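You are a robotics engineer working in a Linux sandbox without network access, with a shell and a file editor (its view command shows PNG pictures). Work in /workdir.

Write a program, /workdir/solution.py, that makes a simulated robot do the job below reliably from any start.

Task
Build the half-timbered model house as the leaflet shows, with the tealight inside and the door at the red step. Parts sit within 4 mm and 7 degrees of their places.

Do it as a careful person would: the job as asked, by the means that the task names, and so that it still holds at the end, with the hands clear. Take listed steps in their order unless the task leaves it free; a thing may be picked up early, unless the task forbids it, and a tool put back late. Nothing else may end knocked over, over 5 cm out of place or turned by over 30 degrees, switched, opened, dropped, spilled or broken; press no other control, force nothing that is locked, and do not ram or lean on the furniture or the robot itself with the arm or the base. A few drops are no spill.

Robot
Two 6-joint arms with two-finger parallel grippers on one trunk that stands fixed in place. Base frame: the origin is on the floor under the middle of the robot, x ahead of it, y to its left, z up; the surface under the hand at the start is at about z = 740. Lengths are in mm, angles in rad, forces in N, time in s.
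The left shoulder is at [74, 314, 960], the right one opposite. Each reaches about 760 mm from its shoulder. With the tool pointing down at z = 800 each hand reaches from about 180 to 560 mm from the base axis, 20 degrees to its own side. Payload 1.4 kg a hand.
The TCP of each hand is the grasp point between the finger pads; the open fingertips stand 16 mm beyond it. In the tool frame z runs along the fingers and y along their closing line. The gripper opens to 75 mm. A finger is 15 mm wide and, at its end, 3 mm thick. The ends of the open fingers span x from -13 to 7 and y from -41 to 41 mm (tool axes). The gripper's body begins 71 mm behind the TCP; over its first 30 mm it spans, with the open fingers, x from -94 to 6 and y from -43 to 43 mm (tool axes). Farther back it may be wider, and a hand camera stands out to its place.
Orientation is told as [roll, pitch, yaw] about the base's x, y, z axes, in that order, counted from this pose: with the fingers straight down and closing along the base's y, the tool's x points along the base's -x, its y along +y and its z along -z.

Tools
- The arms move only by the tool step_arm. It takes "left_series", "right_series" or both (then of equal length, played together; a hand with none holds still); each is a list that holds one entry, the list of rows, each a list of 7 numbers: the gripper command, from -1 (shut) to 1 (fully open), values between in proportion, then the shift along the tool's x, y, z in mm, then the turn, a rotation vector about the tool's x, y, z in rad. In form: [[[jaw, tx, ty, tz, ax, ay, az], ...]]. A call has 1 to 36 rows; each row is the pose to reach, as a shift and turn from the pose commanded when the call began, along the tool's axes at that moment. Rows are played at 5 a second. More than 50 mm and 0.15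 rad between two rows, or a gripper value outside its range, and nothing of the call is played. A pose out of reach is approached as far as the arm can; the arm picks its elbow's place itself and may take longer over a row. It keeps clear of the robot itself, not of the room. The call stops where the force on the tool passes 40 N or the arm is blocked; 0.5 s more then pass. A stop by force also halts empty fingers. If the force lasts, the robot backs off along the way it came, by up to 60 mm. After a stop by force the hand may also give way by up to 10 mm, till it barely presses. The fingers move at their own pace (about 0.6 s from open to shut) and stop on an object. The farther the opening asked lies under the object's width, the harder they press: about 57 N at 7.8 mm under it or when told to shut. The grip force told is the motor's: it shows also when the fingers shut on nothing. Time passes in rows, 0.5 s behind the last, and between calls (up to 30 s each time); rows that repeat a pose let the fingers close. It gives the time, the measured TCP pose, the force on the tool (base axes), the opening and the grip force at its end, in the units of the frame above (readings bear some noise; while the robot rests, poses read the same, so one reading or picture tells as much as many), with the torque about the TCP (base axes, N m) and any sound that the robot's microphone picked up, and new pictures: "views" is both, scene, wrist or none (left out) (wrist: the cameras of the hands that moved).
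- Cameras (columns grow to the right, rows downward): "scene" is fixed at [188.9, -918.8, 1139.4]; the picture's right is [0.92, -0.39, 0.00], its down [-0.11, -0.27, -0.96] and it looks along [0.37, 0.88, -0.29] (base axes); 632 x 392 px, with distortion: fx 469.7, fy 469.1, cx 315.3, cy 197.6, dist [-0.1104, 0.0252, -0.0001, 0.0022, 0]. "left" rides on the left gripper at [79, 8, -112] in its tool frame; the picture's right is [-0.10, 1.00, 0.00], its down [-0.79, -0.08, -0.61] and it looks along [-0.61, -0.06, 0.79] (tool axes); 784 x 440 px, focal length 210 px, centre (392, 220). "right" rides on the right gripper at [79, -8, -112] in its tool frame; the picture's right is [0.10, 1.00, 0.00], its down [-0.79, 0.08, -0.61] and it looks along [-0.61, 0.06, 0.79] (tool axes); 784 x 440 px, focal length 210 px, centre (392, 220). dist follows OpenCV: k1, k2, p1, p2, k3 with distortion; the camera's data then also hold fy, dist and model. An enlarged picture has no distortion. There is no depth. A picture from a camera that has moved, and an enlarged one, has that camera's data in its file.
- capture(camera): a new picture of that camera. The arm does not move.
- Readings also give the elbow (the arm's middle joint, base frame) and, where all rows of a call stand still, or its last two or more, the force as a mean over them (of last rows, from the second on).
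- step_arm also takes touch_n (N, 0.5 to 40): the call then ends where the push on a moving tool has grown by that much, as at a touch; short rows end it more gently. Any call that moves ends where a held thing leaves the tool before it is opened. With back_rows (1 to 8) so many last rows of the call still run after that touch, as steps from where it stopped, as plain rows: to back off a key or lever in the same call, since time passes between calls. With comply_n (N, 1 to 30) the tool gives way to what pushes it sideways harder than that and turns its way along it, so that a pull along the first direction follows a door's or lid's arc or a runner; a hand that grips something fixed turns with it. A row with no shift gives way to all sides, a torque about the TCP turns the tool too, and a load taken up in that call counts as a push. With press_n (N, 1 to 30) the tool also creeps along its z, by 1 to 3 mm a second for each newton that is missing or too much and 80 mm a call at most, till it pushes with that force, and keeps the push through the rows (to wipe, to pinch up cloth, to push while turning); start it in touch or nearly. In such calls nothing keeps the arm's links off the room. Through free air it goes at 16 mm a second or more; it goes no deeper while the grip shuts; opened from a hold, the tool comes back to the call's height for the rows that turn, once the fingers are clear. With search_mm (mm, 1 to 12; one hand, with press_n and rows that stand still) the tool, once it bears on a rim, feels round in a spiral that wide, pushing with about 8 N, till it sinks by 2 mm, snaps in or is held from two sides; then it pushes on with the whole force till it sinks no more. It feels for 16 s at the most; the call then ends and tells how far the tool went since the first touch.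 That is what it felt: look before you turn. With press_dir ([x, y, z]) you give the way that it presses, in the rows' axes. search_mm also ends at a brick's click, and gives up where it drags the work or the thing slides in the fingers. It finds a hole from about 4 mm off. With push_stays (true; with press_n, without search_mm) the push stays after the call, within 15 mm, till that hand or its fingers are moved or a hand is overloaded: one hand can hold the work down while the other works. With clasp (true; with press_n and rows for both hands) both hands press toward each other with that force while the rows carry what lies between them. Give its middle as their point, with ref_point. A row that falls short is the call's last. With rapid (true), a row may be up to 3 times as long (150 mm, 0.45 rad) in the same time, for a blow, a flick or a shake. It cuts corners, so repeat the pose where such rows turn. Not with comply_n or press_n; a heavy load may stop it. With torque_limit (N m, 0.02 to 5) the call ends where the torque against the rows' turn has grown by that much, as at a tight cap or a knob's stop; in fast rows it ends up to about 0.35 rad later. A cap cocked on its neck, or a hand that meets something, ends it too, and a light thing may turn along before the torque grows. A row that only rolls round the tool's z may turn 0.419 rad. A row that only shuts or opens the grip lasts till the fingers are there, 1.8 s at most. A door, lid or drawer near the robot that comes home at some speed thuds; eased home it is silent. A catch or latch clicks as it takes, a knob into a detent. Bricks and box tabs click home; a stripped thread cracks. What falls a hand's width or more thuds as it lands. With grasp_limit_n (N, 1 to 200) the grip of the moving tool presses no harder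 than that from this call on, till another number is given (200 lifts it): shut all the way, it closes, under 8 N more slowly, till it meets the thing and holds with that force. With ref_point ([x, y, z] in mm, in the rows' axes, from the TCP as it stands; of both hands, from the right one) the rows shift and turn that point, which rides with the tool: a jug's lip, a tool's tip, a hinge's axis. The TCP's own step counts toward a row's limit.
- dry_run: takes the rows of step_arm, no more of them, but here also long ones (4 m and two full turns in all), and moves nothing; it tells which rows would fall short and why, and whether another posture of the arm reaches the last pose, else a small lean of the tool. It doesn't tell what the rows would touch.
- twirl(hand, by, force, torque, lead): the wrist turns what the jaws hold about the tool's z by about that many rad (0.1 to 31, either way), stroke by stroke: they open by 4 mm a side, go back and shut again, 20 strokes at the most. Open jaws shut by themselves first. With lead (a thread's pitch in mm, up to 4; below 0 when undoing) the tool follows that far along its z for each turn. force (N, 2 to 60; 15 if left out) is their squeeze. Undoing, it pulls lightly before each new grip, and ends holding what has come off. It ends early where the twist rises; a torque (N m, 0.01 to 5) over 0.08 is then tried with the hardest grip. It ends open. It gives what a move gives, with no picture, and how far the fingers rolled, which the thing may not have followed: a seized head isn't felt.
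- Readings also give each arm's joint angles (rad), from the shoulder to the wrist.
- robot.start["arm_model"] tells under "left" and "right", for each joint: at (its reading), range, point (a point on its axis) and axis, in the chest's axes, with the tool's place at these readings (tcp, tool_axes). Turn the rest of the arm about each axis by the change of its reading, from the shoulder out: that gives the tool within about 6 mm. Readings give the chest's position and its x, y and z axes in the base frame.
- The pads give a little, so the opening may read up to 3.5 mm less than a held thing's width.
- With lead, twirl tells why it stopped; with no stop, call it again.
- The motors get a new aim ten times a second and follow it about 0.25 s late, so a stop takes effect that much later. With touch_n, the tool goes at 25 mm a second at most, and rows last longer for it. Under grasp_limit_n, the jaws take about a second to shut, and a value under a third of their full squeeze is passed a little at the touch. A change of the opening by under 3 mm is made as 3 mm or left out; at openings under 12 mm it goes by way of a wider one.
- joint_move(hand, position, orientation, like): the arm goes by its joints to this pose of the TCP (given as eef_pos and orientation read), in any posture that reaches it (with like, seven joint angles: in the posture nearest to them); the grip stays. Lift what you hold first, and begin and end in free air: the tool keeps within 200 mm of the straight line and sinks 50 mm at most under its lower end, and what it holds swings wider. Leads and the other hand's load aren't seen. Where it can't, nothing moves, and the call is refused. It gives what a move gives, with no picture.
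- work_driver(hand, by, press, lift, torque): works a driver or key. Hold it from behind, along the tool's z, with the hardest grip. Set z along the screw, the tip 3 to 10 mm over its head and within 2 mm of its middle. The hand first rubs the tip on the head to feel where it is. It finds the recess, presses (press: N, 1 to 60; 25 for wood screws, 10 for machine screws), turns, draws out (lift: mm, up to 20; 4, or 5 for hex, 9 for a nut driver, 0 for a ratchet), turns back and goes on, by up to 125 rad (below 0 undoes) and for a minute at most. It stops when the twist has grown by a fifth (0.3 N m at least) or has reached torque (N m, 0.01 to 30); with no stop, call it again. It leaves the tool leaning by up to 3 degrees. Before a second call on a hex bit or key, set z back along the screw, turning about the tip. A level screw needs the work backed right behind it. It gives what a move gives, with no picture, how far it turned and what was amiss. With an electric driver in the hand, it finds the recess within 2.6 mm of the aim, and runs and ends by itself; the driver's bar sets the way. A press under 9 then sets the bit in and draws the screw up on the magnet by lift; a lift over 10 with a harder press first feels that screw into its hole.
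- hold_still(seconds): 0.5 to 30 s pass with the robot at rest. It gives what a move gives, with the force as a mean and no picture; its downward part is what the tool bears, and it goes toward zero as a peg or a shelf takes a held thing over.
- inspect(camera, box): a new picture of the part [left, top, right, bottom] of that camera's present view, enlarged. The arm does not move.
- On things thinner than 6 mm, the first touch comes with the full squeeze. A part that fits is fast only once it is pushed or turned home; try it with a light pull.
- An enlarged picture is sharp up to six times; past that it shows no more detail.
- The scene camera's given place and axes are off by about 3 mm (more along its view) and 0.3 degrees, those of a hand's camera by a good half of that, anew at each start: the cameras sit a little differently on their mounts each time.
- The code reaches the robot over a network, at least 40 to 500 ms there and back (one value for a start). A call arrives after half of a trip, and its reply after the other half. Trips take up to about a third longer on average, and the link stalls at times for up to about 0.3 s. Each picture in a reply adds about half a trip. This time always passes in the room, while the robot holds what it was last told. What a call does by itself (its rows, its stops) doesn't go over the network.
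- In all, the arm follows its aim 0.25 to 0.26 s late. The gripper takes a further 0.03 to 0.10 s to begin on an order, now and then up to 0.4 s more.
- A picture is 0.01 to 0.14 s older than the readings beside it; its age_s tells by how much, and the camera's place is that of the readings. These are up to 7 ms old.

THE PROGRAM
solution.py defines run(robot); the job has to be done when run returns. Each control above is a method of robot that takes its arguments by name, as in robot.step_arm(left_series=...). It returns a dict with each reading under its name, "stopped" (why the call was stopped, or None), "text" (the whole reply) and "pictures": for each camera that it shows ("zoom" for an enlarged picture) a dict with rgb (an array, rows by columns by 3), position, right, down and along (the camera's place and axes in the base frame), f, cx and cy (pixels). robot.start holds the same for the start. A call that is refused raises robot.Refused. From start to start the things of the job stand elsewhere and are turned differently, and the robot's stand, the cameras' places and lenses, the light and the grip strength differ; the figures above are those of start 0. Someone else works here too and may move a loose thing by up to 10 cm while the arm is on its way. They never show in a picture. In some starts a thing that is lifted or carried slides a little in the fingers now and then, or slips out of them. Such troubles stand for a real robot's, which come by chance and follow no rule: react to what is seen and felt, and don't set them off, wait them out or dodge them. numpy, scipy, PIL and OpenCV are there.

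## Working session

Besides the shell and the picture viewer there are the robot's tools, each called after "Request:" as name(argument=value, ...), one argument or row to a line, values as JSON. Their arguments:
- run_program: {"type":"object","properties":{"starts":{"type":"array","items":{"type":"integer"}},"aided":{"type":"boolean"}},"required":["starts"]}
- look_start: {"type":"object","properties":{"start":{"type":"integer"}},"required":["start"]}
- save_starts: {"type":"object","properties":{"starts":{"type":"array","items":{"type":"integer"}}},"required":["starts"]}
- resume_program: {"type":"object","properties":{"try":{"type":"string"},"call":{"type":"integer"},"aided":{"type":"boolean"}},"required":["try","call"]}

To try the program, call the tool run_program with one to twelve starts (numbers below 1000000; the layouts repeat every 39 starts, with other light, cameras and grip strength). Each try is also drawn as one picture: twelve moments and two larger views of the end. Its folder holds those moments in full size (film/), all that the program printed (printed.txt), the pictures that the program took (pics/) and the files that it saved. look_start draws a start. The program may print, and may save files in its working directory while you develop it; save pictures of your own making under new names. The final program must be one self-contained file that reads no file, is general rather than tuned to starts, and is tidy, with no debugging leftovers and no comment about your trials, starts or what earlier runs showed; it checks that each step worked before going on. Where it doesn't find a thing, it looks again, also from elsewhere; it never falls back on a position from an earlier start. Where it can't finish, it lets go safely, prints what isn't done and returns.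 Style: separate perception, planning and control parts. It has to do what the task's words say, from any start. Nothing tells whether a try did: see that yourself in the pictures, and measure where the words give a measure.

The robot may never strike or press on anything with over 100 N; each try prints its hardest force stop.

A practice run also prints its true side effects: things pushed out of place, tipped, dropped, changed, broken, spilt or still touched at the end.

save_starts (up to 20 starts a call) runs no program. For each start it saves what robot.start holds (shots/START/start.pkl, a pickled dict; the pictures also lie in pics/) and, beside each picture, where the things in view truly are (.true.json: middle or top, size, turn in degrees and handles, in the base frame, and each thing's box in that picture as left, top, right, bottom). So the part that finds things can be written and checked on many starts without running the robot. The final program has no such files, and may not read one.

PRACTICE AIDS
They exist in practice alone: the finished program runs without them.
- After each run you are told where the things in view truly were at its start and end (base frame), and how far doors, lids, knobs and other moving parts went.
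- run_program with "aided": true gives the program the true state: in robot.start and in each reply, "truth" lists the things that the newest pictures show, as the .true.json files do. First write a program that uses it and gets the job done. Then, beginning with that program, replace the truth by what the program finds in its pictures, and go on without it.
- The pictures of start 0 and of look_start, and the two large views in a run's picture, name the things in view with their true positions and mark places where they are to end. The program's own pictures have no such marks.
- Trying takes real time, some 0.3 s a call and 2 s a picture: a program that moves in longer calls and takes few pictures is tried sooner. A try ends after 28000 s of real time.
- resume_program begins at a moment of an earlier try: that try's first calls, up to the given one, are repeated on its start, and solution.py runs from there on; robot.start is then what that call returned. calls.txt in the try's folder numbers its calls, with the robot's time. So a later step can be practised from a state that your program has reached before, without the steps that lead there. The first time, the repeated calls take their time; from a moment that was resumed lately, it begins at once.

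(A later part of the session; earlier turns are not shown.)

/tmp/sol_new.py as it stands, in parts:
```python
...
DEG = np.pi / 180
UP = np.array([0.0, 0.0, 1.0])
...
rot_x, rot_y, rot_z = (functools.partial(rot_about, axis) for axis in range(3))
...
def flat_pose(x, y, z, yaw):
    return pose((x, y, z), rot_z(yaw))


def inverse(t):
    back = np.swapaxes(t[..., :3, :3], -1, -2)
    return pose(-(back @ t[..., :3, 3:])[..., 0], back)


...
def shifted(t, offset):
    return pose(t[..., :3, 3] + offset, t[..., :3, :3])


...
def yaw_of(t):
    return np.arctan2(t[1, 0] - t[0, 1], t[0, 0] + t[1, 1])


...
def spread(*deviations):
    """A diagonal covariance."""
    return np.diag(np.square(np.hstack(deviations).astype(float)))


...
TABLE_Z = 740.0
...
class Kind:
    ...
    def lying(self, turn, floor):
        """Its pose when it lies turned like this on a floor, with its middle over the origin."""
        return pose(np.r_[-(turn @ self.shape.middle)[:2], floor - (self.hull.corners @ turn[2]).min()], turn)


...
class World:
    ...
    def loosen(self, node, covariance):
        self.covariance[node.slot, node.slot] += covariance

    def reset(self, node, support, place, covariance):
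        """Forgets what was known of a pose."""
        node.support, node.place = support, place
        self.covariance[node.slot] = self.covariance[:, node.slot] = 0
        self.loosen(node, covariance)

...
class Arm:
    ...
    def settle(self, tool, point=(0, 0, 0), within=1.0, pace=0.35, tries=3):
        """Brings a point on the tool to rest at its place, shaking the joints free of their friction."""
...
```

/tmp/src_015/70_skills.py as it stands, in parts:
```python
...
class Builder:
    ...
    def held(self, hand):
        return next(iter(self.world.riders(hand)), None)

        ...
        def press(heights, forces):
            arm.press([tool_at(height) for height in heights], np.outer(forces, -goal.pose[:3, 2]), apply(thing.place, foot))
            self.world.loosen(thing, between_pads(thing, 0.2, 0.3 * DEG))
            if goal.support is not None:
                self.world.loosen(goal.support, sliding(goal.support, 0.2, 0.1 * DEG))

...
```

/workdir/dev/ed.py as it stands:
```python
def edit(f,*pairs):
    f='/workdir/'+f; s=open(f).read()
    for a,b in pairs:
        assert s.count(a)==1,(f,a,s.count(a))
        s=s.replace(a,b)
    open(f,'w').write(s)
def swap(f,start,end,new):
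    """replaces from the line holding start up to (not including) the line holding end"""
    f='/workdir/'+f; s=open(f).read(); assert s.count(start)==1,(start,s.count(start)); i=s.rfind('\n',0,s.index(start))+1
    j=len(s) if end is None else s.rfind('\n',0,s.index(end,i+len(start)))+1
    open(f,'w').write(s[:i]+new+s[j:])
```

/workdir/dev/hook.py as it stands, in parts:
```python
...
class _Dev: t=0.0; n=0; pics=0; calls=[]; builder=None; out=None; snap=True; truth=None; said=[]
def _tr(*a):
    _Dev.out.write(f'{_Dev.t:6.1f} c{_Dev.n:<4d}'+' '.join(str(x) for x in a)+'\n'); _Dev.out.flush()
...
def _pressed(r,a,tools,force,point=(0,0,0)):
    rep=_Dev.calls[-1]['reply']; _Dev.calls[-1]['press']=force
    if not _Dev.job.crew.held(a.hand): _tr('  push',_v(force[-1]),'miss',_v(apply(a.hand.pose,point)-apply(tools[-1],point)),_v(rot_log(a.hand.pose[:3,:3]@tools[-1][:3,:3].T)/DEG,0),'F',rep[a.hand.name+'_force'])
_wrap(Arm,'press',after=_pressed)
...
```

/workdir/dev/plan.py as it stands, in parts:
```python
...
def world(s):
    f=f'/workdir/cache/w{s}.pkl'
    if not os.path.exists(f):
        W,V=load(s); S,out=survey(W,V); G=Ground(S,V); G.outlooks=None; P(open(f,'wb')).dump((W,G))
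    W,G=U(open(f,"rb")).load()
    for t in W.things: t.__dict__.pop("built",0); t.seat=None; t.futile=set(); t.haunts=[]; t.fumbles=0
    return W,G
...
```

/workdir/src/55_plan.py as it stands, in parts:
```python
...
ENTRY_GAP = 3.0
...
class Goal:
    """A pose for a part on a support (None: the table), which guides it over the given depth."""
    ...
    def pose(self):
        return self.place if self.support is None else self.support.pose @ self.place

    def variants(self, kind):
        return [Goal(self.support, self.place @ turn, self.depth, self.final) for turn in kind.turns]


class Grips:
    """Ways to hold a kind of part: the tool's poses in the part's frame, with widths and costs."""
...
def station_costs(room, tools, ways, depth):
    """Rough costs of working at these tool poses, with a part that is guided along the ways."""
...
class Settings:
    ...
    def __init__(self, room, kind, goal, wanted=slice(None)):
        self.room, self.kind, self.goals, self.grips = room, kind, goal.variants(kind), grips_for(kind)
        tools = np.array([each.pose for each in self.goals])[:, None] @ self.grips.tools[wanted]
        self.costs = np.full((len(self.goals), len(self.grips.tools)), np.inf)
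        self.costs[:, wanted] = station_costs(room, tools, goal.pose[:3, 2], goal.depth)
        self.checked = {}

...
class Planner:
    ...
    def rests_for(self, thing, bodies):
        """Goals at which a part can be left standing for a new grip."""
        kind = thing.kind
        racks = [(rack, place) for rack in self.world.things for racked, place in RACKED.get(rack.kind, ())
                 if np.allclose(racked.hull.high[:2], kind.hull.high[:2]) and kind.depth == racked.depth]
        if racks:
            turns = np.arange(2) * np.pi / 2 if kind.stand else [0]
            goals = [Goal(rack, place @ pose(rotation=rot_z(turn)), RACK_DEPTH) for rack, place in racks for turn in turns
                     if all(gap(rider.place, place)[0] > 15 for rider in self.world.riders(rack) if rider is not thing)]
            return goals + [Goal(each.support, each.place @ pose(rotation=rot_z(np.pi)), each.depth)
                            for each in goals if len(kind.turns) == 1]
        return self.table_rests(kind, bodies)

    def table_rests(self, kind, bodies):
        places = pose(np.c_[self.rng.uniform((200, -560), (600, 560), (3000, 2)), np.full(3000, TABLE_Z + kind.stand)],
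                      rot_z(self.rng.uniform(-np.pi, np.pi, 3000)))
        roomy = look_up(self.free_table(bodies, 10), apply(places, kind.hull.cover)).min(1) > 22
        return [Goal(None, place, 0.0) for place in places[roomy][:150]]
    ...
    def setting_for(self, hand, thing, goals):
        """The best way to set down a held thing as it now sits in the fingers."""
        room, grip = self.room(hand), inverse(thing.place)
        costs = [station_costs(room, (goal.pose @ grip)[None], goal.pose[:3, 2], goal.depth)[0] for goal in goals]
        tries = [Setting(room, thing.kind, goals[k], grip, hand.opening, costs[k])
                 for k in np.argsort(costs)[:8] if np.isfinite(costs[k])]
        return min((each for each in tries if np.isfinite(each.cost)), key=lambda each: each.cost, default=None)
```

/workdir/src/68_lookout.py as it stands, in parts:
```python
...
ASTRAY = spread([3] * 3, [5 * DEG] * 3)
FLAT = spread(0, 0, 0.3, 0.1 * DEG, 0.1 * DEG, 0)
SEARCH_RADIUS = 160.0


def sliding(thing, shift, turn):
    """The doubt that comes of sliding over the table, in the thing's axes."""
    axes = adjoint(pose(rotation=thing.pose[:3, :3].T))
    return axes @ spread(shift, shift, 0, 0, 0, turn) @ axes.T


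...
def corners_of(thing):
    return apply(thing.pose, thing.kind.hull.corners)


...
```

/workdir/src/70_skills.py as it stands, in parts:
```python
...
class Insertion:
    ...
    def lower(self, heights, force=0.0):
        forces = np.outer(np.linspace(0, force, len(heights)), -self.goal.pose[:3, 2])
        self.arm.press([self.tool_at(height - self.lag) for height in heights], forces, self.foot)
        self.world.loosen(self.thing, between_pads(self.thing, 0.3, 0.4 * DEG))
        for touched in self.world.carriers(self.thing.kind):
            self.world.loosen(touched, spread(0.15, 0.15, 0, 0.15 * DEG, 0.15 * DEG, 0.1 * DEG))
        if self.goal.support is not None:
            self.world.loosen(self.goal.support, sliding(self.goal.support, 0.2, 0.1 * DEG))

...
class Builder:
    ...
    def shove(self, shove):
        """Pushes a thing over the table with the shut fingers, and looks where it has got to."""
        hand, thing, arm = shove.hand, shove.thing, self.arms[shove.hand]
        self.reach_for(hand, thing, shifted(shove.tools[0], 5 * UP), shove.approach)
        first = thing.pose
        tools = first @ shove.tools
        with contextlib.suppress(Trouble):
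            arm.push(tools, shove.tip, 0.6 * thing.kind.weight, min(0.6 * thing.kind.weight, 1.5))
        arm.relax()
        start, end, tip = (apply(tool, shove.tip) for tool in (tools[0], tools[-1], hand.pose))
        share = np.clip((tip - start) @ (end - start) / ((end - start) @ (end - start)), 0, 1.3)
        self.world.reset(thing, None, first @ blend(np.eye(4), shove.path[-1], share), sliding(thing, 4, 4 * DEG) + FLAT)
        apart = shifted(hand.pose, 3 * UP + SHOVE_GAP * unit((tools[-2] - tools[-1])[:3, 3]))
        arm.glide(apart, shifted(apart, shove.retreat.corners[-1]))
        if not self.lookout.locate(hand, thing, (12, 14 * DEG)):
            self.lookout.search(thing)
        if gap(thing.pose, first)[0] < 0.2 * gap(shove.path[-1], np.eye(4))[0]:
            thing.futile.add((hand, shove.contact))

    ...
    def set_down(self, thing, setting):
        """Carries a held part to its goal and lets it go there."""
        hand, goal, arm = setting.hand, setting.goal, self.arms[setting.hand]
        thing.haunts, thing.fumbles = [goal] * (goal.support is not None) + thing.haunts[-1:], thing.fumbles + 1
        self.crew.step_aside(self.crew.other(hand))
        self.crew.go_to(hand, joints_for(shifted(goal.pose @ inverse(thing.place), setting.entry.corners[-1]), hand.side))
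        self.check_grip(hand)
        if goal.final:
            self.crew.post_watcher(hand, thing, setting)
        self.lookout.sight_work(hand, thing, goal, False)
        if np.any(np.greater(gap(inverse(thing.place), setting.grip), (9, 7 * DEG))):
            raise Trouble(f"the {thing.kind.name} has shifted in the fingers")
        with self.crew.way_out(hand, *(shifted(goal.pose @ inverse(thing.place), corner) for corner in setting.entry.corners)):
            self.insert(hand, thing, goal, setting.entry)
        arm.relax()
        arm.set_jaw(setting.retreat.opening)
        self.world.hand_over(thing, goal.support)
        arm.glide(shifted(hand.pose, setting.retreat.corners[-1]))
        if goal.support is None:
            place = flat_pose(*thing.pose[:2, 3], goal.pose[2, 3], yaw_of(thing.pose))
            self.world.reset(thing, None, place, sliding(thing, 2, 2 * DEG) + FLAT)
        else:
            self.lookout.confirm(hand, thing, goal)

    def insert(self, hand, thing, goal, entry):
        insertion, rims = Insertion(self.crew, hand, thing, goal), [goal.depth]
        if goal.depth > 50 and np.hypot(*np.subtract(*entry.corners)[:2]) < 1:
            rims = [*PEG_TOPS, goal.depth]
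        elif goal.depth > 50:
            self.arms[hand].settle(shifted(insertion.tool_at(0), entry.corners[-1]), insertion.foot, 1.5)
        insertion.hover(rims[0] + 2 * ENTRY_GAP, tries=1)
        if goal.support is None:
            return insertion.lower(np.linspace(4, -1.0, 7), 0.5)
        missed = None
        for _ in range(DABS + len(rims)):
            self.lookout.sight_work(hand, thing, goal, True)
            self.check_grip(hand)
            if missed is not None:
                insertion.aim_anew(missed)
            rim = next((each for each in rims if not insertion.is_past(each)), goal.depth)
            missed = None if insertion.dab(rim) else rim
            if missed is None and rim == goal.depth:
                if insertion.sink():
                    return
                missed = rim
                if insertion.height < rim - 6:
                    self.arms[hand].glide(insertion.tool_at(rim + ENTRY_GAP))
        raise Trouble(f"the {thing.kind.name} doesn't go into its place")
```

```bash
cd /workdir && cat dev/mock.py dev/sum.py dev/seg.sh; cat src/60_control.py src/65_crew.py
```

```text
"""kinematic stand-in for the robot: python3 dev/mock.py LAYOUT [event=callno ...]"""
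import os; os.environ['OPENBLAS_NUM_THREADS']='1'
exec(open('/workdir/dev/plan.py').read().split("def lean")[0])
class Mock:
    class Refused(Exception): pass
    def __init__(s,n,events={}):
        W,G=world(n); s.rng=np.random.default_rng(n); s.t=0; s.events=events; s.grabs=0
        s.things=W.things; s.plinth=W.things[0]
        for t in s.things:
            if t.support is None: t.place=flat_pose(*t.pose[:2,3],TABLE_Z+t.kind.stand,yaw_of(t.pose))
        s.h={h.name:h for h in W.hands}; s.mount={}; s.cmd={}; s.held={}
        for h in W.hands:
            h.errors[-6:]=0; s.mount[h.name]=h.camera.place@twist_pose(s.rng.normal(size=6)*[1,1,1,.002,.002,.002]); h.read_joints=np.array([-.5,.1,1.6,1.4,1.57,-.5]); h.update(); s.cmd[h.name]=forward(h.read_joints,h.side); h.opening=75.
        s.start=s.reply(); s.start['pictures']={n:s.render(n,[0,0,784,440]) for n in s.h}
    def reply(s,stopped=None):
        r=dict(stopped=stopped,text='',time_s=s.t)
        for n,h in s.h.items():
            T=forward(h.read_joints,h.side); r[n+'_eef_pos']=T[:3,3].tolist(); r[n+'_orientation']=Rotation.from_matrix(T[:3,:3]@FINGERS_DOWN).as_euler('xyz').tolist(); r[n+'_width']=round(h.opening,1); r[n+'_force']=[0,0,0]; r[n+'_joint angles']=[0]*7
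        return r
    def render(s,n,box):
        h=s.h[n]; z=784/(box[2]-box[0]); f=210*z; c=(np.array([392,220])-box[:2])*z; cam=h.camera.pose; back=inverse(cam); K=2
        im=np.full((440*K,784*K,3),140,np.uint8); D=np.zeros((440*K,784*K),np.float32)
        bodies=[(t.kind.shape,t.pose) for t in s.things]+[(sh,o.pose@p) for o in s.h.values() for sh,p in hand_bodies(o.opening) if sh is not CAMERA_MOUNT or o is not h]+[(TOP,np.eye(4))]
        for sh,p in bodies:
            T=back@p
            for so in sh.solids:
                P=apply(T,so.corners)
                for face,pl in zip(so.faces,so.planes):
                    nrm=T[:3,:3]@pl[:3]; d=nrm@P[face[0]]
                    if d>=0: continue
                    Q=P[face]
                    if Q[:,2].max()<5: continue
                    if Q[:,2].min()<5:
                        R=[]
                        for a,b in zip(Q,np.roll(Q,-1,0)):
                            if a[2]>=5: R.append(a)
                            if (a[2]>=5)!=(b[2]>=5): R.append(a+(b-a)*(5-a[2])/(b[2]-a[2]))
                        Q=np.array(R)
                    u=(f*Q[:,:2]/Q[:,2:]+c)*K-.5; lo=np.maximum(np.floor(u.min(0)),0).astype(int); hi=np.minimum(np.ceil(u.max(0))+1,(784*K,440*K)).astype(int)
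                    if (hi<=lo).any(): continue
                    X=np.arange(lo[0],hi[0],dtype=np.float32)[None]; Y=np.arange(lo[1],hi[1],dtype=np.float32)[:,None]
                    e=np.roll(u,-1,0)-u; sg=np.sign((u[:,0]*e[:,1]-u[:,1]*e[:,0]).sum()); m=True
                    for a,b in zip(u.astype(np.float32),(e*sg).astype(np.float32)): m=m&(b[0]*(Y-a[1])>=b[1]*(X-a[0]))
                    w=np.float32(nrm/d); inv=(w[0]*((X+.5)/K-np.float32(c[0]))/f+w[2])+w[1]*((Y+.5)/K-np.float32(c[1]))/f
                    Dv=D[lo[1]:hi[1],lo[0]:hi[0]]; m&=inv>Dv; Dv[m]=inv[m]
                    im[lo[1]:hi[1],lo[0]:hi[0]][m]=np.array(list(COLOURS.values())[so.colour])*(.78+.25*(p[:3,:3]@pl[:3])@[.4,.25,.88])
        told=forward(h.read_joints,h.side)@s.mount[n]
        return dict(rgb=cv2.resize(im,(784,440),interpolation=cv2.INTER_AREA),f=f,cx=c[0],cy=c[1],position=told[:3,3],right=told[:3,0],down=told[:3,1],along=told[:3,2])
    def inspect(s,camera,box): s.t+=.4; return dict(pictures=dict(zoom=s.render(camera,np.array(box,float))),text='',stopped=None)
    def joint_move(s,hand,position,orientation,like=None):
        s.cmd[hand]=pose(position,Rotation.from_euler('xyz',orientation).as_matrix()@FINGERS_DOWN); s.t+=1; return s.reply()
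    def seats(s,t):
        out=[(s.plinth,pl@tu) for st in LEAFLET for k,pl in st if k is t.kind for tu in k.turns]
        return out+[(r,pl@pose(rotation=rot_z(a*np.pi/2))) for r in s.things for k,pl in RACKED.get(r.kind,()) if k.depth==t.kind.depth for a in range(4)]
    def let_go(s,n,rest=None):
        t=s.held.pop(n); T=t.pose
        for sup,pl in s.seats(t) if rest is None else ():
            d,a=gap(T,sup.pose@pl)
            if d<9 and a<20*DEG: t.support,t.place=sup,pl; return
        t.support,t.place=None,flat_pose(*T[:2,3],0,yaw_of(T))@(pose((0,0,TABLE_Z+t.kind.stand)) if rest is None else rest)
    def step_arm(s,**k):
        n='left' if 'left_series' in k else 'right'; h=s.h[n]; rows=np.array(k[n+'_series'][0]); assert len(rows)<=36; last=c0=s.cmd[n]
        for r in rows:
            T=c0@twist_pose(r[1:]); d,a=gap(last,T); assert d<=50 and a<=.15 and abs(r[0])<=1,(d,a,r); last=T
        s.cmd[n]=T; h.read_joints=joints_for(T,h.side)+s.rng.normal(size=6)*.0007; h.read_joints-=push_lead(h.read_joints,h.side,UP*(.3+(s.held[n].kind.weight if n in s.held else 0))); h.update(); s.t+=.8+.2*len(rows); want=(rows[-1,0]+1)*37.5
        if n in s.held:
            t=s.held[n]; s.moves+=1
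            if want>h.opening: s.let_go(n); h.opening=want
            else:
                ev=s.events.get(f'g{s.grabs}m{s.moves}')
                if ev=='slide': t.place=pose((0,0,PAD))@twist_pose(np.array([2,0,3,0,.12,0]))@pose((0,0,-PAD))@t.place
                if ev=='drop':
                    R=[r for r in rests_of(t.kind)] if 'rests_of' in globals() else [None]
                    s.let_go(n,R[s.rng.integers(len(R))]); t.place=shifted(t.place,(0,-170*np.sign(t.place[1,3]-50) if np.hypot(*(t.pose-s.plinth.pose)[:2,3])<170 else 0,0)); h.opening=0; return s.reply('the held thing left the tool')
                low=max([-(inverse(sup.pose@pl)@t.pose)[2,3] for sup,pl in s.seats(t) if gap(t.pose,sup.pose@pl)[0]<40 and gap(t.pose,sup.pose@pl)[1]<.4]+[TABLE_Z+t.kind.stand-t.pose[2,3] if t.kind.stand!=10 else 0])
                if low>0:
                    nr=t.pose[:3,2]; Jn=tool_jacobian(h.joints,h.side).T@np.r_[nr,np.cross(t.pose[:3,3]-h.pose[:3,3],nr)]; h.read_joints=h.read_joints+Jn/STIFFNESS*low/(Jn@(Jn/STIFFNESS)); h.update()
        elif want<1 and h.opening>1:
            h.opening=0; best=None
            for t in s.things:
                T=inverse(h.pose)@t.pose
                if np.linalg.norm(T[:3,3])>130: continue
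                for pt,ang,w,_ in t.kind.holds:
                    d=apply(T,pt)-(0,0,PAD); ax=np.array([0,1.,0]) if ang is None else T[:3,:3]@(ang if np.ndim(ang) else [np.cos(ang),np.sin(ang),0])
                    c=np.linalg.norm(d)+8*(1-abs(ax[1]))
                    if c<12 and (best is None or c<best[0]): best=c,t,T,d,ax*np.sign(ax[1]),w
            if best:
                c,t,T,d,ax,w=best; cr=np.cross(ax,[0,1,0]); t.support=h; t.place=shifted(turned_about(T,d+(0,0,PAD),rot_exp(unit(cr)*np.arcsin(np.linalg.norm(cr)))),(0,-d[1],0)); s.held[n]=t; h.opening=w-1.5; s.grabs+=1; s.moves=0
                ev=s.events.get(f'g{s.grabs}')
                if ev: o=s.things[int(ev)]; o.place=shifted(turned_about(o.place,o.place[:3,3],rot_z(.3)),(-30,45,0))
        else: h.opening=want
        return s.reply()
TOP=Shape([block(150,990,-620,730,700,740,TABLE)])
if __name__=='__main__':
    exec(open('/workdir/dev/hook.py').read()); _Dev.snap='snap' in sys.argv
    n=int(sys.argv[1]); os.makedirs(f'/workdir/mock/{n}',exist_ok=True); os.chdir(f'/workdir/mock/{n}')
    m=Mock(n,dict(a.split('=') for a in sys.argv[2:] if '=' in a))
    _wrap(Builder,'shove',before=lambda b,s:setattr(m,'shoving',s))
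    def _pushed(*a):
        t=min((t for t in m.things if t.kind is m.shoving.thing.kind),key=lambda t:gap(t.pose,m.shoving.thing.pose)[0]); t.place=t.place@twist_pose(pose_twist(m.shoving.path[-1])*(1+.1*m.rng.normal(size=6)))
    _wrap(Arm,'push',after=_pushed)
    run(m)
    _bi.print('truly on plinth:',sum(t.support is m.plinth for t in m.things))
"""dev/sum.py RUN [starts]: one line per try; part+hand+dabs, > = rest, ! = setback"""
import sys,glob,re
short={'tealight':'tl','corner':'cp','wall':'wp','plaster':'pp','brick':'bp','window':'wi','door':'do','timber':'FR','gable':'GA','ridge':'RI','roof':'RO','chimney':'CH','plinth':'pl'}
for f in sorted(glob.glob(f'/workdir/runs/{sys.argv[1]}_start*/trace.txt'),key=lambda f:int(re.search(r'start(\d+)',f)[1])):
    s=re.search(r'start(\d+)',f)[1]
    if len(sys.argv)>2 and s not in sys.argv[2:]: continue
    out=[]; cur=None; hand=''; last=''
    for l in open(f):
        w=l.split(); 
        if len(w)<3: continue
        if w[2]=='TAKE': hand='L' if ' left ' in l else 'R'
        if w[2]=='SET': out.append([short[w[3]]+hand+('>' if 'REST' in l else ''),0]); cur=out[-1]
        if w[2]=='press' and w[3]=='13': cur[1]+=1
        if w[2]=='SHOVE':
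            p=[tuple(map(float,m)) for m in re.findall(r'\((-?\d+),(-?\d+),',l)]; want=complex(*p[1])-complex(*p[0]); p0=complex(*p[0]); out.append(['s'+short[w[3]]+('T' if 'top' in l else ''),0])
        if w[2]=='SHOVED':
            p=complex(*map(float,re.search(r'\((-?\d+),(-?\d+),',l).groups())); out[-1][0]+='%.0f%%'%(100*((p-p0)/want).real)
        if w[2]=='STOPPED': out.append(['(stop %s)'%('force' if 'force' in l else 'blocked' if 'blocked' in l else l[-60:]),0])
        if w[2]=='PRINT':
            t=l.split('PRINT ')[1].replace('Setback: ','').replace('the ','').strip()[:42]
            if t!=last: out.append([f'!{w[1]} {t}',0])
            last=t
        elif w[2] in('SET','TAKE'): last=''
    print(s+':',' '.join(a+(str(n) if n>1 else '') for a,n in out)[:1100]); print()
#!/bin/bash
# dev/seg.sh RUN_start from to [pattern to drop]
awk -v a=$2 -v b=$3 '{n=substr($2,2)+0; if(n>=a&&n<=b)print}' /workdir/runs/$1/trace.txt | grep -v -E "${4:-view|fit }" | cut -c8-150 | sed -E 's/ +/ /g;s/-0\.0/0.0/g'
# ======================================================================
# Control: moving the soft arms along planned ways
# ======================================================================

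ROW_SHIFT, ROW_TURN, MOST_ROWS = 44.0, 0.13, 36
STIFFNESS = np.array([76.0, 80.0, 70.0, 10.5, 10.0, 10.0]) * 1000  # N mm for one rad
FRICTION = np.array([4.5, 15.0, 9.0, 5.0, 9.0, 8.0]) / 1000  # how far a joint lags its command
SHAKE = np.array([6.0, 16.0, -13.0, 8.0, 10.0, 8.0]) / 1000  # just frees every joint
DYING_SHAKE = np.array([2.2, -2.0, 1.8, -1.6, 1.4, -1.2, 1.0, 0.0])[:, None] * SHAKE
STRAIGHT_ELBOW = 0.34
HARDEST_PUSH = 14.0


class Trouble(Exception):
    """A step didn't go as planned."""


class Missing(Trouble):
    def __init__(self, thing):
        super().__init__(f"the {thing.kind.name} isn't where it was")
        self.thing = thing


def read_pose(reply, name):
    return pose(reply[name + "_eef_pos"], Rotation.from_euler("xyz", reply[name + "_orientation"]).as_matrix() @ FINGERS_DOWN)


def paced(path, side, pace):
    """Picks rows from a dense path of joint angles, easing in and out; at pace 1 they are the longest allowed."""
    tools = forward(path, side)
    shifts = np.linalg.norm(np.diff(tools[:, :3, 3], axis=0), axis=1)
    turns = np.linalg.norm(np.diff(tools[:, :3, :3], axis=0), axis=(1, 2)) * ROOT_HALF
    effort = np.r_[0, np.cumsum(np.maximum(shifts / ROW_SHIFT, turns / ROW_TURN) + 1e-9)]
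    for count in itertools.count(1):
        steps = np.minimum(pace, 0.35 * np.minimum(np.arange(1, count + 1), np.arange(count, 0, -1)))
        if steps.sum() >= effort[-1]:
            marks = np.cumsum(steps) / steps.sum() * effort[-1]
            return np.stack([np.interp(marks, effort, column) for column in path.T], 1)


def against_friction(start, rows):
    """Leads each joint by its lag, in the direction in which it is about to move."""
    before, after = np.vstack([start, start, rows])[:len(rows)], np.vstack([rows, rows[-1], rows[-1]])[2:]
    return rows + FRICTION * np.clip((after - before) / (0.3 * FRICTION), -1, 1)


def push_lead(joints, side, force, point=(0, 0, 0)):
    """How far the commands have to lead the joints for a point on the tool to push with a force."""
    lever = forward(joints, side)[:3, :3] @ point
    return tool_jacobian(joints, side).T @ np.r_[force, np.cross(lever, force)] / STIFFNESS


class Arm:
    """Commands one arm. Rows are joint angles as the motors read them; poses are true ones."""

    def __init__(self, robot, world, hand):
        self.robot, self.world, self.hand = robot, world, hand
        self.command, self.command_known = None, False
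        self.jaw, self.support = FULL_OPENING, 0.4 * UP  # the force that makes up for the arm's sag
        self.take_in(robot.start)

    def take_in(self, reply):
        name = self.hand.name
        self.posture = reply[name + "_joint angles"]
        self.world.take_readings(self.hand, joints_for(read_pose(reply, name), self.hand.side), reply[name + "_width"])

    def take_command(self):
        """Makes the present pose the commanded one, from which all rows count."""
        self.command = forward(self.hand.read_joints, self.hand.side)
        angles = Rotation.from_matrix(self.command[:3, :3] @ FINGERS_DOWN).as_euler("xyz")
        with contextlib.suppress(self.robot.Refused):
            self.take_in(self.robot.joint_move(hand=self.hand.name, position=self.command[:3, 3].tolist(),
                                               orientation=angles.tolist(), like=self.posture))
            self.command_known = True

    def send(self, tools, jaws, **options):
        """Has the tool go through poses as they are read, in as few calls as the limits allow."""
        while tools:
            series, last = [], self.command
            while tools and len(series) < MOST_ROWS and gap(self.command, last)[1] < 2.4:
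                share = 1 / max(1.0, *np.divide(gap(last, tools[0]), (49.0, 0.147)))
                self.jaw = jaws[0] if share < 1 else jaws.pop(0)
                last = blend(last, tools[0], share) if share < 1 else tools.pop(0)
                series.append([float(2 * self.jaw / FULL_OPENING - 1), *pose_twist(inverse(self.command) @ last).tolist()])
            try:
                reply = self.robot.step_arm(**{self.hand.name + "_series": [series]}, **options)
            except self.robot.Refused as refusal:
                raise Trouble(f"a move of the {self.hand.name} arm was refused: {refusal}") from None
            self.command = last
            self.take_in(reply)
            if reply["stopped"] or "out of reach" in reply["text"]:
                self.command, self.command_known = read_pose(reply, self.hand.name), False
                raise Trouble(f"the {self.hand.name} arm stopped: {reply['stopped'] or 'out of reach'}")

    def play(self, rows, jaws=None):
        if not self.command_known:
            self.take_command()
        side, force = self.hand.side, self.support + UP * sum(thing.kind.weight for thing in self.world.riders(self.hand))
        rows = np.array([row + push_lead(row, side, force) for row in rows])
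        rows[:, 2] = np.maximum(rows[:, 2], STRAIGHT_ELBOW)
        self.send(list(forward(rows, side)), [self.jaw] * len(rows) if jaws is None else jaws)

    def rows_for(self, tools):
        rows = self.hand.reading_for(joints_for(tools, self.hand.side))
        if joint_room(rows).min() < -0.05:
            raise Trouble(f"the {self.hand.name} arm can't reach that far")
        return rows

    def travel(self, corners, opening=None):
        """Follows a path of true joint angles through free air."""
        path = np.vstack([np.linspace(a, b, 40) for a, b in zip(corners, corners[1:])])
        rows = paced(self.hand.reading_for(path), self.hand.side, 1.0)
        rows = np.vstack([against_friction(self.hand.read_joints, rows), rows[-1]])
        half = len(rows) // 2
        self.play(rows, [self.jaw] * half + [self.jaw if opening is None else opening] * (len(rows) - half))

    def straight_rows(self, tools, pace):
        rows, at = [], self.hand.pose
        for tool in tools:
            path = self.rows_for(np.array([blend(at, tool, share) for share in np.linspace(0, 1, 12)]))
            rows.append(against_friction(path[0], paced(path, self.hand.side, pace)))
            at = tool
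        return np.vstack(rows), path[-1]

    def glide(self, *tools, pace=0.35):
        """Moves the tool along straight lines."""
        rows, end = self.straight_rows(tools, pace)
        self.play(np.vstack([rows, rows[-1], end]))

    def settle(self, tool, point=(0, 0, 0), within=1.0, pace=0.35, tries=3):
        """Brings a point on the tool to rest at its place, shaking the joints free of their friction."""
        rows, end = self.straight_rows([tool], pace)
        for attempt in range(tries):
            lead_in = rows if attempt == 0 and gap(self.hand.pose, tool)[0] > 6 else np.zeros((0, 6))
            self.play(np.vstack([lead_in, end + DYING_SHAKE]))
            miss = apply(tool, point) - apply(self.hand.pose, point)
            self.support = np.clip(self.support + 0.05 * miss.clip(-3, 3), -2, 2)
            if np.linalg.norm(miss) < within:
                break

    def press(self, tools, forces, point=(0, 0, 0)):
        """Goes through poses and pushes, one for each row, with shaking joints."""
        rows = self.rows_for(np.array(tools)) + [push_lead(self.hand.joints, self.hand.side, force, point) for force in forces]
        self.play(np.vstack([rows + 1.3 * SHAKE * (-1.0) ** np.arange(len(rows))[:, None], rows[-1]]))

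    def push(self, tools, tip, force, down):
        """Pushes a load along a path with a point of the tool, and fits the force to how far that lags."""
        self.press([blend(self.hand.pose, tools[0], share) for share in (0.3, 0.6, 0.9, 1, 1)],
                   np.outer([0, 0.2, 0.5, 0.8, 1], -down * UP), tip)
        applied = 0.0
        for before, tool in zip(tools, tools[1:]):
            way = unit((tool - before)[:3, 3] * (1, 1, 0))
            shares = np.linspace(0, 1, 4 + int(abs(force - applied) / 2))[1:]
            self.press([blend(before, tool, share) for share in shares],
                       np.outer(applied + shares * (force - applied), way) - down * UP, tip)
            lag = (apply(tool, tip) - apply(self.hand.pose, tip)) @ way
            applied, force = force, np.clip(force + 0.08 * np.clip(lag, -15, 15), 0, HARDEST_PUSH)

    def relax(self):
        self.play([self.hand.read_joints] * 2)

    def set_jaw(self, opening, **options):
        """Opens or shuts the fingers while the arm stays as it is."""
        self.send([self.command] * 2, [opening] * 2, **options)
# ======================================================================
# Control: both arms, and their ways through free air
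# ======================================================================


class Crew:
    def __init__(self, robot):
        self.world = world = World()
        self.arms = {hand: Arm(robot, world, hand) for hand in map(world.add_hand, ("left", "right"))}
        self.cameras = {hand: Camera(robot, world, hand) for hand in world.hands}
        self.planner, self.rng = Planner(world), np.random.default_rng(1)

    def other(self, hand):
        return self.world.hands[1 - self.world.hands.index(hand)]

    def held(self, hand):
        return next(iter(self.world.riders(hand)), None)

    def cover(self, hand, opening=None):
        """Points that stand for the hand and what it holds."""
        movers = hand_bodies(hand.opening) + ([] if opening is None else hand_bodies(opening)[:2])
        return cover_of(movers + [(thing.kind.hull, thing.place) for thing in self.world.riders(hand)])

    def go_to(self, hand, joints, opening=None):
        room = self.planner.room(hand, other_joints=[self.other(hand).joints])
        corners, dip = room.route(hand.joints, joints, self.cover(hand, opening), self.rng)
        if dip > TRAVEL_GAP / 2:
            raise Trouble(f"the {hand.name} arm has no clear way")
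        self.arms[hand].travel(corners, opening)

    def step_aside(self, hand):
        """Sends a hand to where it waits and watches."""
        if np.abs(hand.joints - self.planner.waiting[hand]).max() > 0.1:
            self.go_to(hand, self.planner.waiting[hand], None if self.held(hand) else FULL_OPENING)

    def post_watcher(self, hand, thing, setting):
        """Has the other hand look at a held part's goal from the side that this hand's camera can't see."""
        watcher, goal = self.other(hand), setting.goal
        tool = goal.pose @ inverse(thing.place)
        postures = [hand.joints] + [joints_for(each, hand.side) for each in (tool, shifted(tool, setting.retreat.corners[-1]))]
        room = self.planner.room(watcher, other_joints=postures)
        joints = watching_joints(room, apply(goal.pose, (0, 0, goal.depth)), tool[:3, 1], self.rng)
        if joints is not None:
            with contextlib.suppress(Trouble):
                self.go_to(watcher, joints)

    def choose_waiting(self, house):
        for hand in self.world.hands:
            joints = waiting_joints(self.planner.room(hand), house, np.random.default_rng(0))
            self.planner.waiting[hand] = self.planner.waiting[hand] if joints is None else joints

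    @contextlib.contextmanager
    def way_out(self, hand, *tools):
        """On trouble in close quarters, the hand backs out through these poses."""
        try:
            yield
        except Trouble:
            with contextlib.suppress(Trouble):
                self.arms[hand].glide(*tools)
            raise
```

```bash
cd /workdir && python3 - <<'E'
exec(open('dev/ed.py').read())
edit('dev/mock.py',("R=[r for r in rests_of(t.kind)] if 'rests_of' in globals() else [None]","R=[t.kind.lying(r,TABLE_Z) for r in t.kind.falls] or [None]"))
E
(python3 dev/mock.py 18 > /tmp/m1.txt 2>&1 &  python3 dev/mock.py 19 g2m2=drop g5m2=drop g10m2=drop g13m2=slide g15m2=drop > /tmp/m2.txt 2>&1; wait); cat /tmp/m1.txt /tmp/m2.txt
```

```text
built 20 t 1109 pics 218 cpu 155 1109s The house is built.
truly on plinth: 20
built 4 t 281 pics 54 cpu 52 | 277s Setback: there is no way to build the corner post in. | 277s Setback: there is no way to build the corner post in. | 281s Not built in: corner post, wall post, wall post, plaster panel, plaster panel, brick panel, brick panel, window panel, door panel, timber frame, gable, gable, ridge beam, roof half, roof half, chimney.
truly on plinth: 4
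```

```bash
cd /workdir && grep -E "TAKE|SET|PRINT|SEARCH|FOUND|DONE|STOP" mock/19/trace.txt | cut -c1-170 | head -60
```

```text
  40.8 c26  TAKE tealight left (646,49,740 y-32) cost 1.4 lean 40 slack 0 grip [0.0 0.0 19.0] cpu 16
  57.4 c34  SET tealight (327,-58,764 y-81) cost 1.1 lean 40 
  74.8 c47  DONE tealight [-0.1 -0.0 0.0][-0.0 0.1 0.0]
  74.8 c47  TAKE corner post left (510,396,757 y1) cost 0.1 lean 0 slack 0 grip [0.0 0.0 60.0] cpu 19
  90.8 c55  SET corner post (246,-25,764 y-81) cost 0.2 lean 0 
  96.0 c56  STOPPED the held thing left the tool
  96.0 c56  PRINT Setback: the left arm stopped: the held thing left the tool.
  96.0 c56  SEARCH corner post (246,-25,796 y-81)
 105.6 c63  FOUND corner post (239,191,750 y-171) up [-0.0 -1.0 -0.0]
 105.6 c63  TAKE corner post left (406,394,757 y1) cost 0.1 lean 0 slack 0 grip [0.0 0.0 60.0] cpu 23
 123.4 c71  SET corner post (246,-25,764 y-81) cost 0.2 lean 0 
 144.8 c85  DONE corner post [0.1 0.0 -0.0][-0.0 -0.1 0.0]
 144.8 c85  TAKE corner post left (407,342,757 y-89) cost 0.1 lean 0 slack 0 grip [0.0 0.0 60.0] cpu 27
 158.0 c92  SET corner post (260,-114,764 y9) cost 0.2 lean 0 
 179.6 c106 DONE corner post [0.0 -0.0 -0.0][-0.0 0.0 -0.0]
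 179.6 c106 TAKE corner post left (458,395,757 y-89) cost 0.3 lean 20 slack 0 grip [0.0 0.0 60.0] cpu 31
 193.4 c113 SET corner post (408,-91,764 y99) cost 0.2 lean 20 
 199.6 c114 STOPPED the held thing left the tool
 199.6 c114 PRINT Setback: the left arm stopped: the held thing left the tool.
 199.6 c114 SEARCH corner post (488,-34,843 y127)
 214.8 c123 FOUND corner post (515,-71,750 y37) up [-0.0 -1.0 -0.0]
 214.8 c123 TAKE corner post left (239,191,750 y-171) cost 5.8 lean 20 slack 15 grip [0.0 -5.0 60.0] cpu 37
 227.8 c130 SET corner post (394,-3,764 y-171) cost 0.4 lean 70 
 249.4 c144 DONE corner post [0.0 0.1 -0.0][0.2 0.0 -0.0]
 249.4 c144 TAKE timber frame right (436,-285,740 y74) cost 0.1 lean 0 slack 0 grip [0.0 0.0 11.5] cpu 43
 264.4 c152 SET timber frame (362,-338,740 y19) cost 0.1 lean 0 REST
 277.0 c159 DONE timber frame [2.0 0.5 0.0][0.0 0.0 -0.0]
 277.0 c159 PRINT Setback: there is no way to build the corner post in.
 277.0 c159 PRINT Setback: there is no way to build the corner post in.
 277.0 c159 PRINT Setback: there is no way to build the corner post in.
 277.0 c159 PRINT Setback: there is no way to build the corner post in.
 277.0 c159 PRINT Setback: there is no way to build the corner post in.
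 277.0 c159 PRINT Setback: there is no way to build the corner post in.
 277.0 c159 PRINT Setback: there is no way to build the corner post in.
 277.0 c159 PRINT Setback: there is no way to build the corner post in.
 277.0 c159 PRINT Setback: there is no way to build the corner post in.
 277.0 c159 PRINT Setback: there is no way to build the corner post in.
 280.6 c160 PRINT Not built in: corner post, wall post, wall post, plaster panel, plaster panel, brick panel, brick panel, window panel, door panel, timber frame, gable, 
```

```bash
cd /workdir && python3 - <<'E'
exec(open('dev/ed.py').read())
edit('src/55_plan.py',
("""        kind = thing.kind
        racks = [(rack, place)""","""        kind, fallen = thing.kind, thing.support is None and thing.pose[2, 2] < 0.9
        lying = self.table_rests(kind, bodies, thing.pose[:3, :3]) if fallen else []
        racks = [(rack, place)"""),
("""            return goals + [Goal(each.support, each.place @ pose(rotation=rot_z(np.pi)), each.depth)
                            for each in goals if len(kind.turns) == 1]
        return self.table_rests(kind, bodies)

    def table_rests(self, kind, bodies):
        places = pose(np.c_[self.rng.uniform((200, -560), (600, 560), (3000, 2)), np.full(3000, TABLE_Z + kind.stand)],
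                      rot_z(self.rng.uniform(-np.pi, np.pi, 3000)))
""","""            return lying + goals + [Goal(each.support, each.place @ pose(rotation=rot_z(np.pi)), each.depth)
                                    for each in goals if len(kind.turns) == 1]
        return lying + self.table_rests(kind, bodies)

    def table_rests(self, kind, bodies, turn=np.eye(3)):
        places = pose(self.rng.uniform((200, -560, 0), (600, 560, 0), (3000, 3)), rot_z(self.rng.uniform(-np.pi, np.pi, 3000)))
        places = places @ kind.lying(turn, TABLE_Z)
"""),
("""        return self.place if self.support is None else self.support.pose @ self.place

    def variants""","""        return self.place if self.support is None else self.support.pose @ self.place

    @property
    def way_out(self):
        return self.pose[:3, 2] if self.depth else UP

    def variants"""),
("station_costs(room, tools, goal.pose[:3, 2], goal.depth)","station_costs(room, tools, goal.way_out, goal.depth)"),
("(goal.pose @ grip)[None], goal.pose[:3, 2], goal.depth)","(goal.pose @ grip)[None], goal.way_out, goal.depth)"))
edit('src/68_lookout.py',
("FLAT = spread(0, 0, 0.3, 0.1 * DEG, 0.1 * DEG, 0)\n",""),
("""def sliding(thing, shift, turn):""","""def sliding(thing, shift, turn, rise=0.0):"""),
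("spread(shift, shift, 0, 0, 0, turn) @ axes.T","spread(shift, shift, rise, rise / 170, rise / 170, turn) @ axes.T"))
edit('src/70_skills.py',
("sliding(thing, 4, 4 * DEG) + FLAT)","sliding(thing, 4, 4 * DEG, 0.3))"),
("""            self.insert(hand, thing, goal, setting.entry)
""","""            if goal.support is None:
                self.lay_down(hand, goal.pose @ inverse(thing.place))
            else:
                self.insert(hand, thing, goal, setting.entry)
"""),
("""            place = flat_pose(*thing.pose[:2, 3], goal.pose[2, 3], yaw_of(thing.pose))
            self.world.reset(thing, None, place, sliding(thing, 2, 2 * DEG) + FLAT)
""","""            level = rot_z(yaw_of(thing.pose @ inverse(goal.pose))) @ goal.pose[:3, :3]
            self.world.reset(thing, None, pose((*thing.pose[:2, 3], goal.pose[2, 3]), level), sliding(thing, 2, 2 * DEG, 0.3))
"""),
("""    def insert(self, hand, thing, goal, entry):""","""    def lay_down(self, hand, tool):
        self.arms[hand].settle(shifted(tool, 2 * ENTRY_GAP * UP), tries=1)
        self.arms[hand].press(shifted(tool, np.outer(np.linspace(2, -3.3, 7), UP)), np.outer(np.linspace(0, 0.5, 7), -UP))

    def insert(self, hand, thing, goal, entry):"""),
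("""        if goal.support is None:
            return insertion.lower(np.linspace(4, -1.0, 7), 0.5)
""",""),
("""        if self.goal.support is not None:
            self.world.loosen(self.goal.support, sliding(self.goal.support, 0.2, 0.1 * DEG))""","""        self.world.loosen(self.goal.support, sliding(self.goal.support, 0.2, 0.1 * DEG))"""))
edit('dev/hook.py',("if not _Dev.job.crew.held(a.hand): _tr('  push'","if not _Dev.job.crew.held(a.hand): _tr('  push'"))
edit('dev/mock.py',("t.support,t.place=None,flat_pose(*T[:2,3],0,yaw_of(T))@(pose((0,0,TABLE_Z+t.kind.stand)) if rest is None else rest)","t.support,t.place=None,T if rest is None and T[2,2]<.9 else flat_pose(*T[:2,3],0,yaw_of(T))@(pose((0,0,TABLE_Z+t.kind.stand)) if rest is None else rest)"),
("[TABLE_Z+t.kind.stand-t.pose[2,3] if t.kind.stand!=10 else 0]","[TABLE_Z-corners_of(t)[:,2].min()]"),("nr=t.pose[:3,2]; Jn","nr=t.pose[:3,2] if t.pose[2,2]>.5 else UP; Jn"))
E
grep -n FLAT src/*.py; (python3 dev/mock.py 19 g2m2=drop g5m2=drop g11m2=drop g14m2=slide g16m2=drop > /tmp/m2.txt 2>&1 & python3 dev/plan.py 4 > /tmp/p4.txt;  python3 dev/plan.py 32 > /tmp/p32.txt; wait); cat /tmp/m2.txt; grep -E "TAKE|SET|PRINT|SEARCH|FOUND|STOP" mock/19/trace.txt | cut -c1-150 | sed -n 14,70p; grep -v "^\[" /tmp/p4.txt | head -12; grep -v "^\[" /tmp/p32.txt | head -22
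```

```text
built 4 t 282 pics 61 cpu 49 | 278s Setback: there is no way to build the corner post in. | 278s Setback: there is no way to build the corner post in. | 282s Not built in: corner post, wall post, wall post, plaster panel, plaster panel, brick panel, brick panel, window panel, door panel, timber frame, gable, gable, ridge beam, roof half, roof half, chimney.
truly on plinth: 4
 193.2 c113 SET corner post (408,-91,764 y99) cost 0.2 lean 20 
 199.4 c114 STOPPED the held thing left the tool
 199.4 c114 PRINT Setback: the left arm stopped: the held thing left the tool.
 199.4 c114 SEARCH corner post (488,-34,843 y127)
 199.4 c116 PRINT Setback: the corner post stands 18.0 mm and 14 degrees off.
 199.4 c116 TAKE corner post left (469,391,748 y-101) cost 1.6 lean 28 slack 0 grip [0.0 0.0 68.0] cpu 30
 216.2 c125 PRINT Setback: the corner post isn't where it was.
 216.2 c125 SEARCH corner post (469,390,748 y-101)
 216.2 c127 PRINT Setback: the corner post stands 5.4 mm and 5 degrees off.
 216.2 c127 TAKE corner post left (471,389,746 y-99) cost 0.4 lean 2 slack 0 grip [0.0 0.0 60.0] cpu 32
 229.6 c135 PRINT Setback: the corner post isn't where it was.
 229.6 c135 SEARCH corner post (471,388,746 y-99)
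 243.4 c145 FOUND corner post (490,294,771 y121) up [0.9 -0.4 -0.1]
 243.4 c145 TAKE corner post left (239,191,750 y-171) cost 5.8 lean 20 slack 15 grip [0.0 -5.0 60.0] cpu 40
 256.8 c152 SET corner post (394,-2,764 y-171) cost 0.4 lean 70 
 278.0 c166 PRINT Setback: there is no way to build the corner post in.
 278.0 c166 PRINT Setback: there is no way to build the corner post in.
 278.0 c166 PRINT Setback: there is no way to build the corner post in.
 278.0 c166 PRINT Setback: there is no way to build the corner post in.
 278.0 c166 PRINT Setback: there is no way to build the corner post in.
 278.0 c166 PRINT Setback: there is no way to build the corner post in.
 278.0 c166 PRINT Setback: there is no way to build the corner post in.
 278.0 c166 PRINT Setback: there is no way to build the corner post in.
 278.0 c166 PRINT Setback: there is no way to build the corner post in.
 278.0 c166 PRINT Setback: there is no way to build the corner post in.
 282.2 c167 PRINT Not built in: corner post, wall post, wall post, plaster panel, plaster panel, brick panel, brick panel, window panel, door panel, t
site (304,62,-92) 4.1
  shove plinth right (389,-35,-106) lean 10
site (308,79,-92) 7.2
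  shove plinth right (327,-2,-102) lean 0
site (321,76,-92) 10.3
  shove plinth left (320,72,-94) lean 0
site (320,72,-94) 13.2
roof half     left  (711,310,87)      -> (494,-45,96)       cost 3.8+0.2 lean 45/45 slack 15 routes 2,5 dip 0,0 2.1s REST
  FAIL tealight (635,147,-76) left rough 20 approach 0 good [] set 80 54 [29, 30, 31, 32, 33, 71, 72, 73] 
  FAIL tealight (635,147,-76) right rough 0 approach 0 good [] set 80 58 [10, 11, 12, 29, 30, 31, 32, 52] 
corner post   left  (403,328,-8)      -> (282,150,-94)      cost 0.2+0.2 lean 0/0 slack 0 routes 3,3 dip 0,0 0.2s 
corner post   left  (292,293,-98)     -> (371,143,175)      cost 0.3+0.2 lean 0/0 slack 0 routes 2,3 dip 0,0 0.1s 
site (325,-69,-90) 3.7
site (335,-78,-90) 6.7
  shove plinth right (486,-114,-92) lean 30
site (330,-66,-89) 9.6
  shove plinth right (422,-107,-80) lean 10
site (324,-54,-92) 12.6
  shove plinth right (339,-137,-83) lean 0
site (335,-63,-91) 15.5
  shove plinth right (329,-103,-87) lean 0
site (320,-66,-90) 18.7
  shove plinth right (320,-61,-90) lean 0
site (320,-61,-90) 21.6
ridge beam    right (680,-107,92)     -> (303,194,73)       cost 5.7+0.1 lean 45/45 slack 45 routes 2,4 dip 0,0 2.0s REST
  FAIL tealight (763,-45,152) left rough 0 approach 0 good [] set 80 60 [12, 29, 30, 31, 32, 54, 55, 71] 
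  FAIL tealight (763,-45,152) right rough 0 approach 0 good [] set 80 60 [29, 30, 31, 32, 33, 71, 72, 73] 
corner post   left  (434,350,-95)     -> (275,13,-90)       cost 0.2+0.2 lean 0/0 slack 0 routes 3,3 dip 0,0 0.2s 
corner post   left  (439,401,-5)      -> (365,13,179)       cost 0.1+0.2 lean 0/0 slack 0 routes 3,3 dip 0,0 0.2s 
corner post   left  (543,392,-5)      -> (275,-136,0)       cost 0.2+0.2 lean 10/10 slack 0 routes 2,4 dip 0,0 0.1s 
corner post   left  (491,397,-95)     -> (365,-136,89)      cost 0.3+0.2 lean 20/20 slack 0 routes 4,3 dip 0,0 0.2s 
wall post     left  (486,345,-5)      -> (275,-61,-90)      cost 0.1+0.2 lean 0/0 slack 0 routes 3,4 dip 0,0 0.2s 
wall post     left  (538,340,-95)     -> (365,-61,-90)      cost 0.2+0.1 lean 10/10 slack 0 routes 4,3 dip 0,0 0.1s 
plaster panel left  (505,205,-83)     -> (365,-23,-90)      cost 0.3+0.3 lean 20/20 slack 0 routes 3,3 dip 0,0 0.1s 
```

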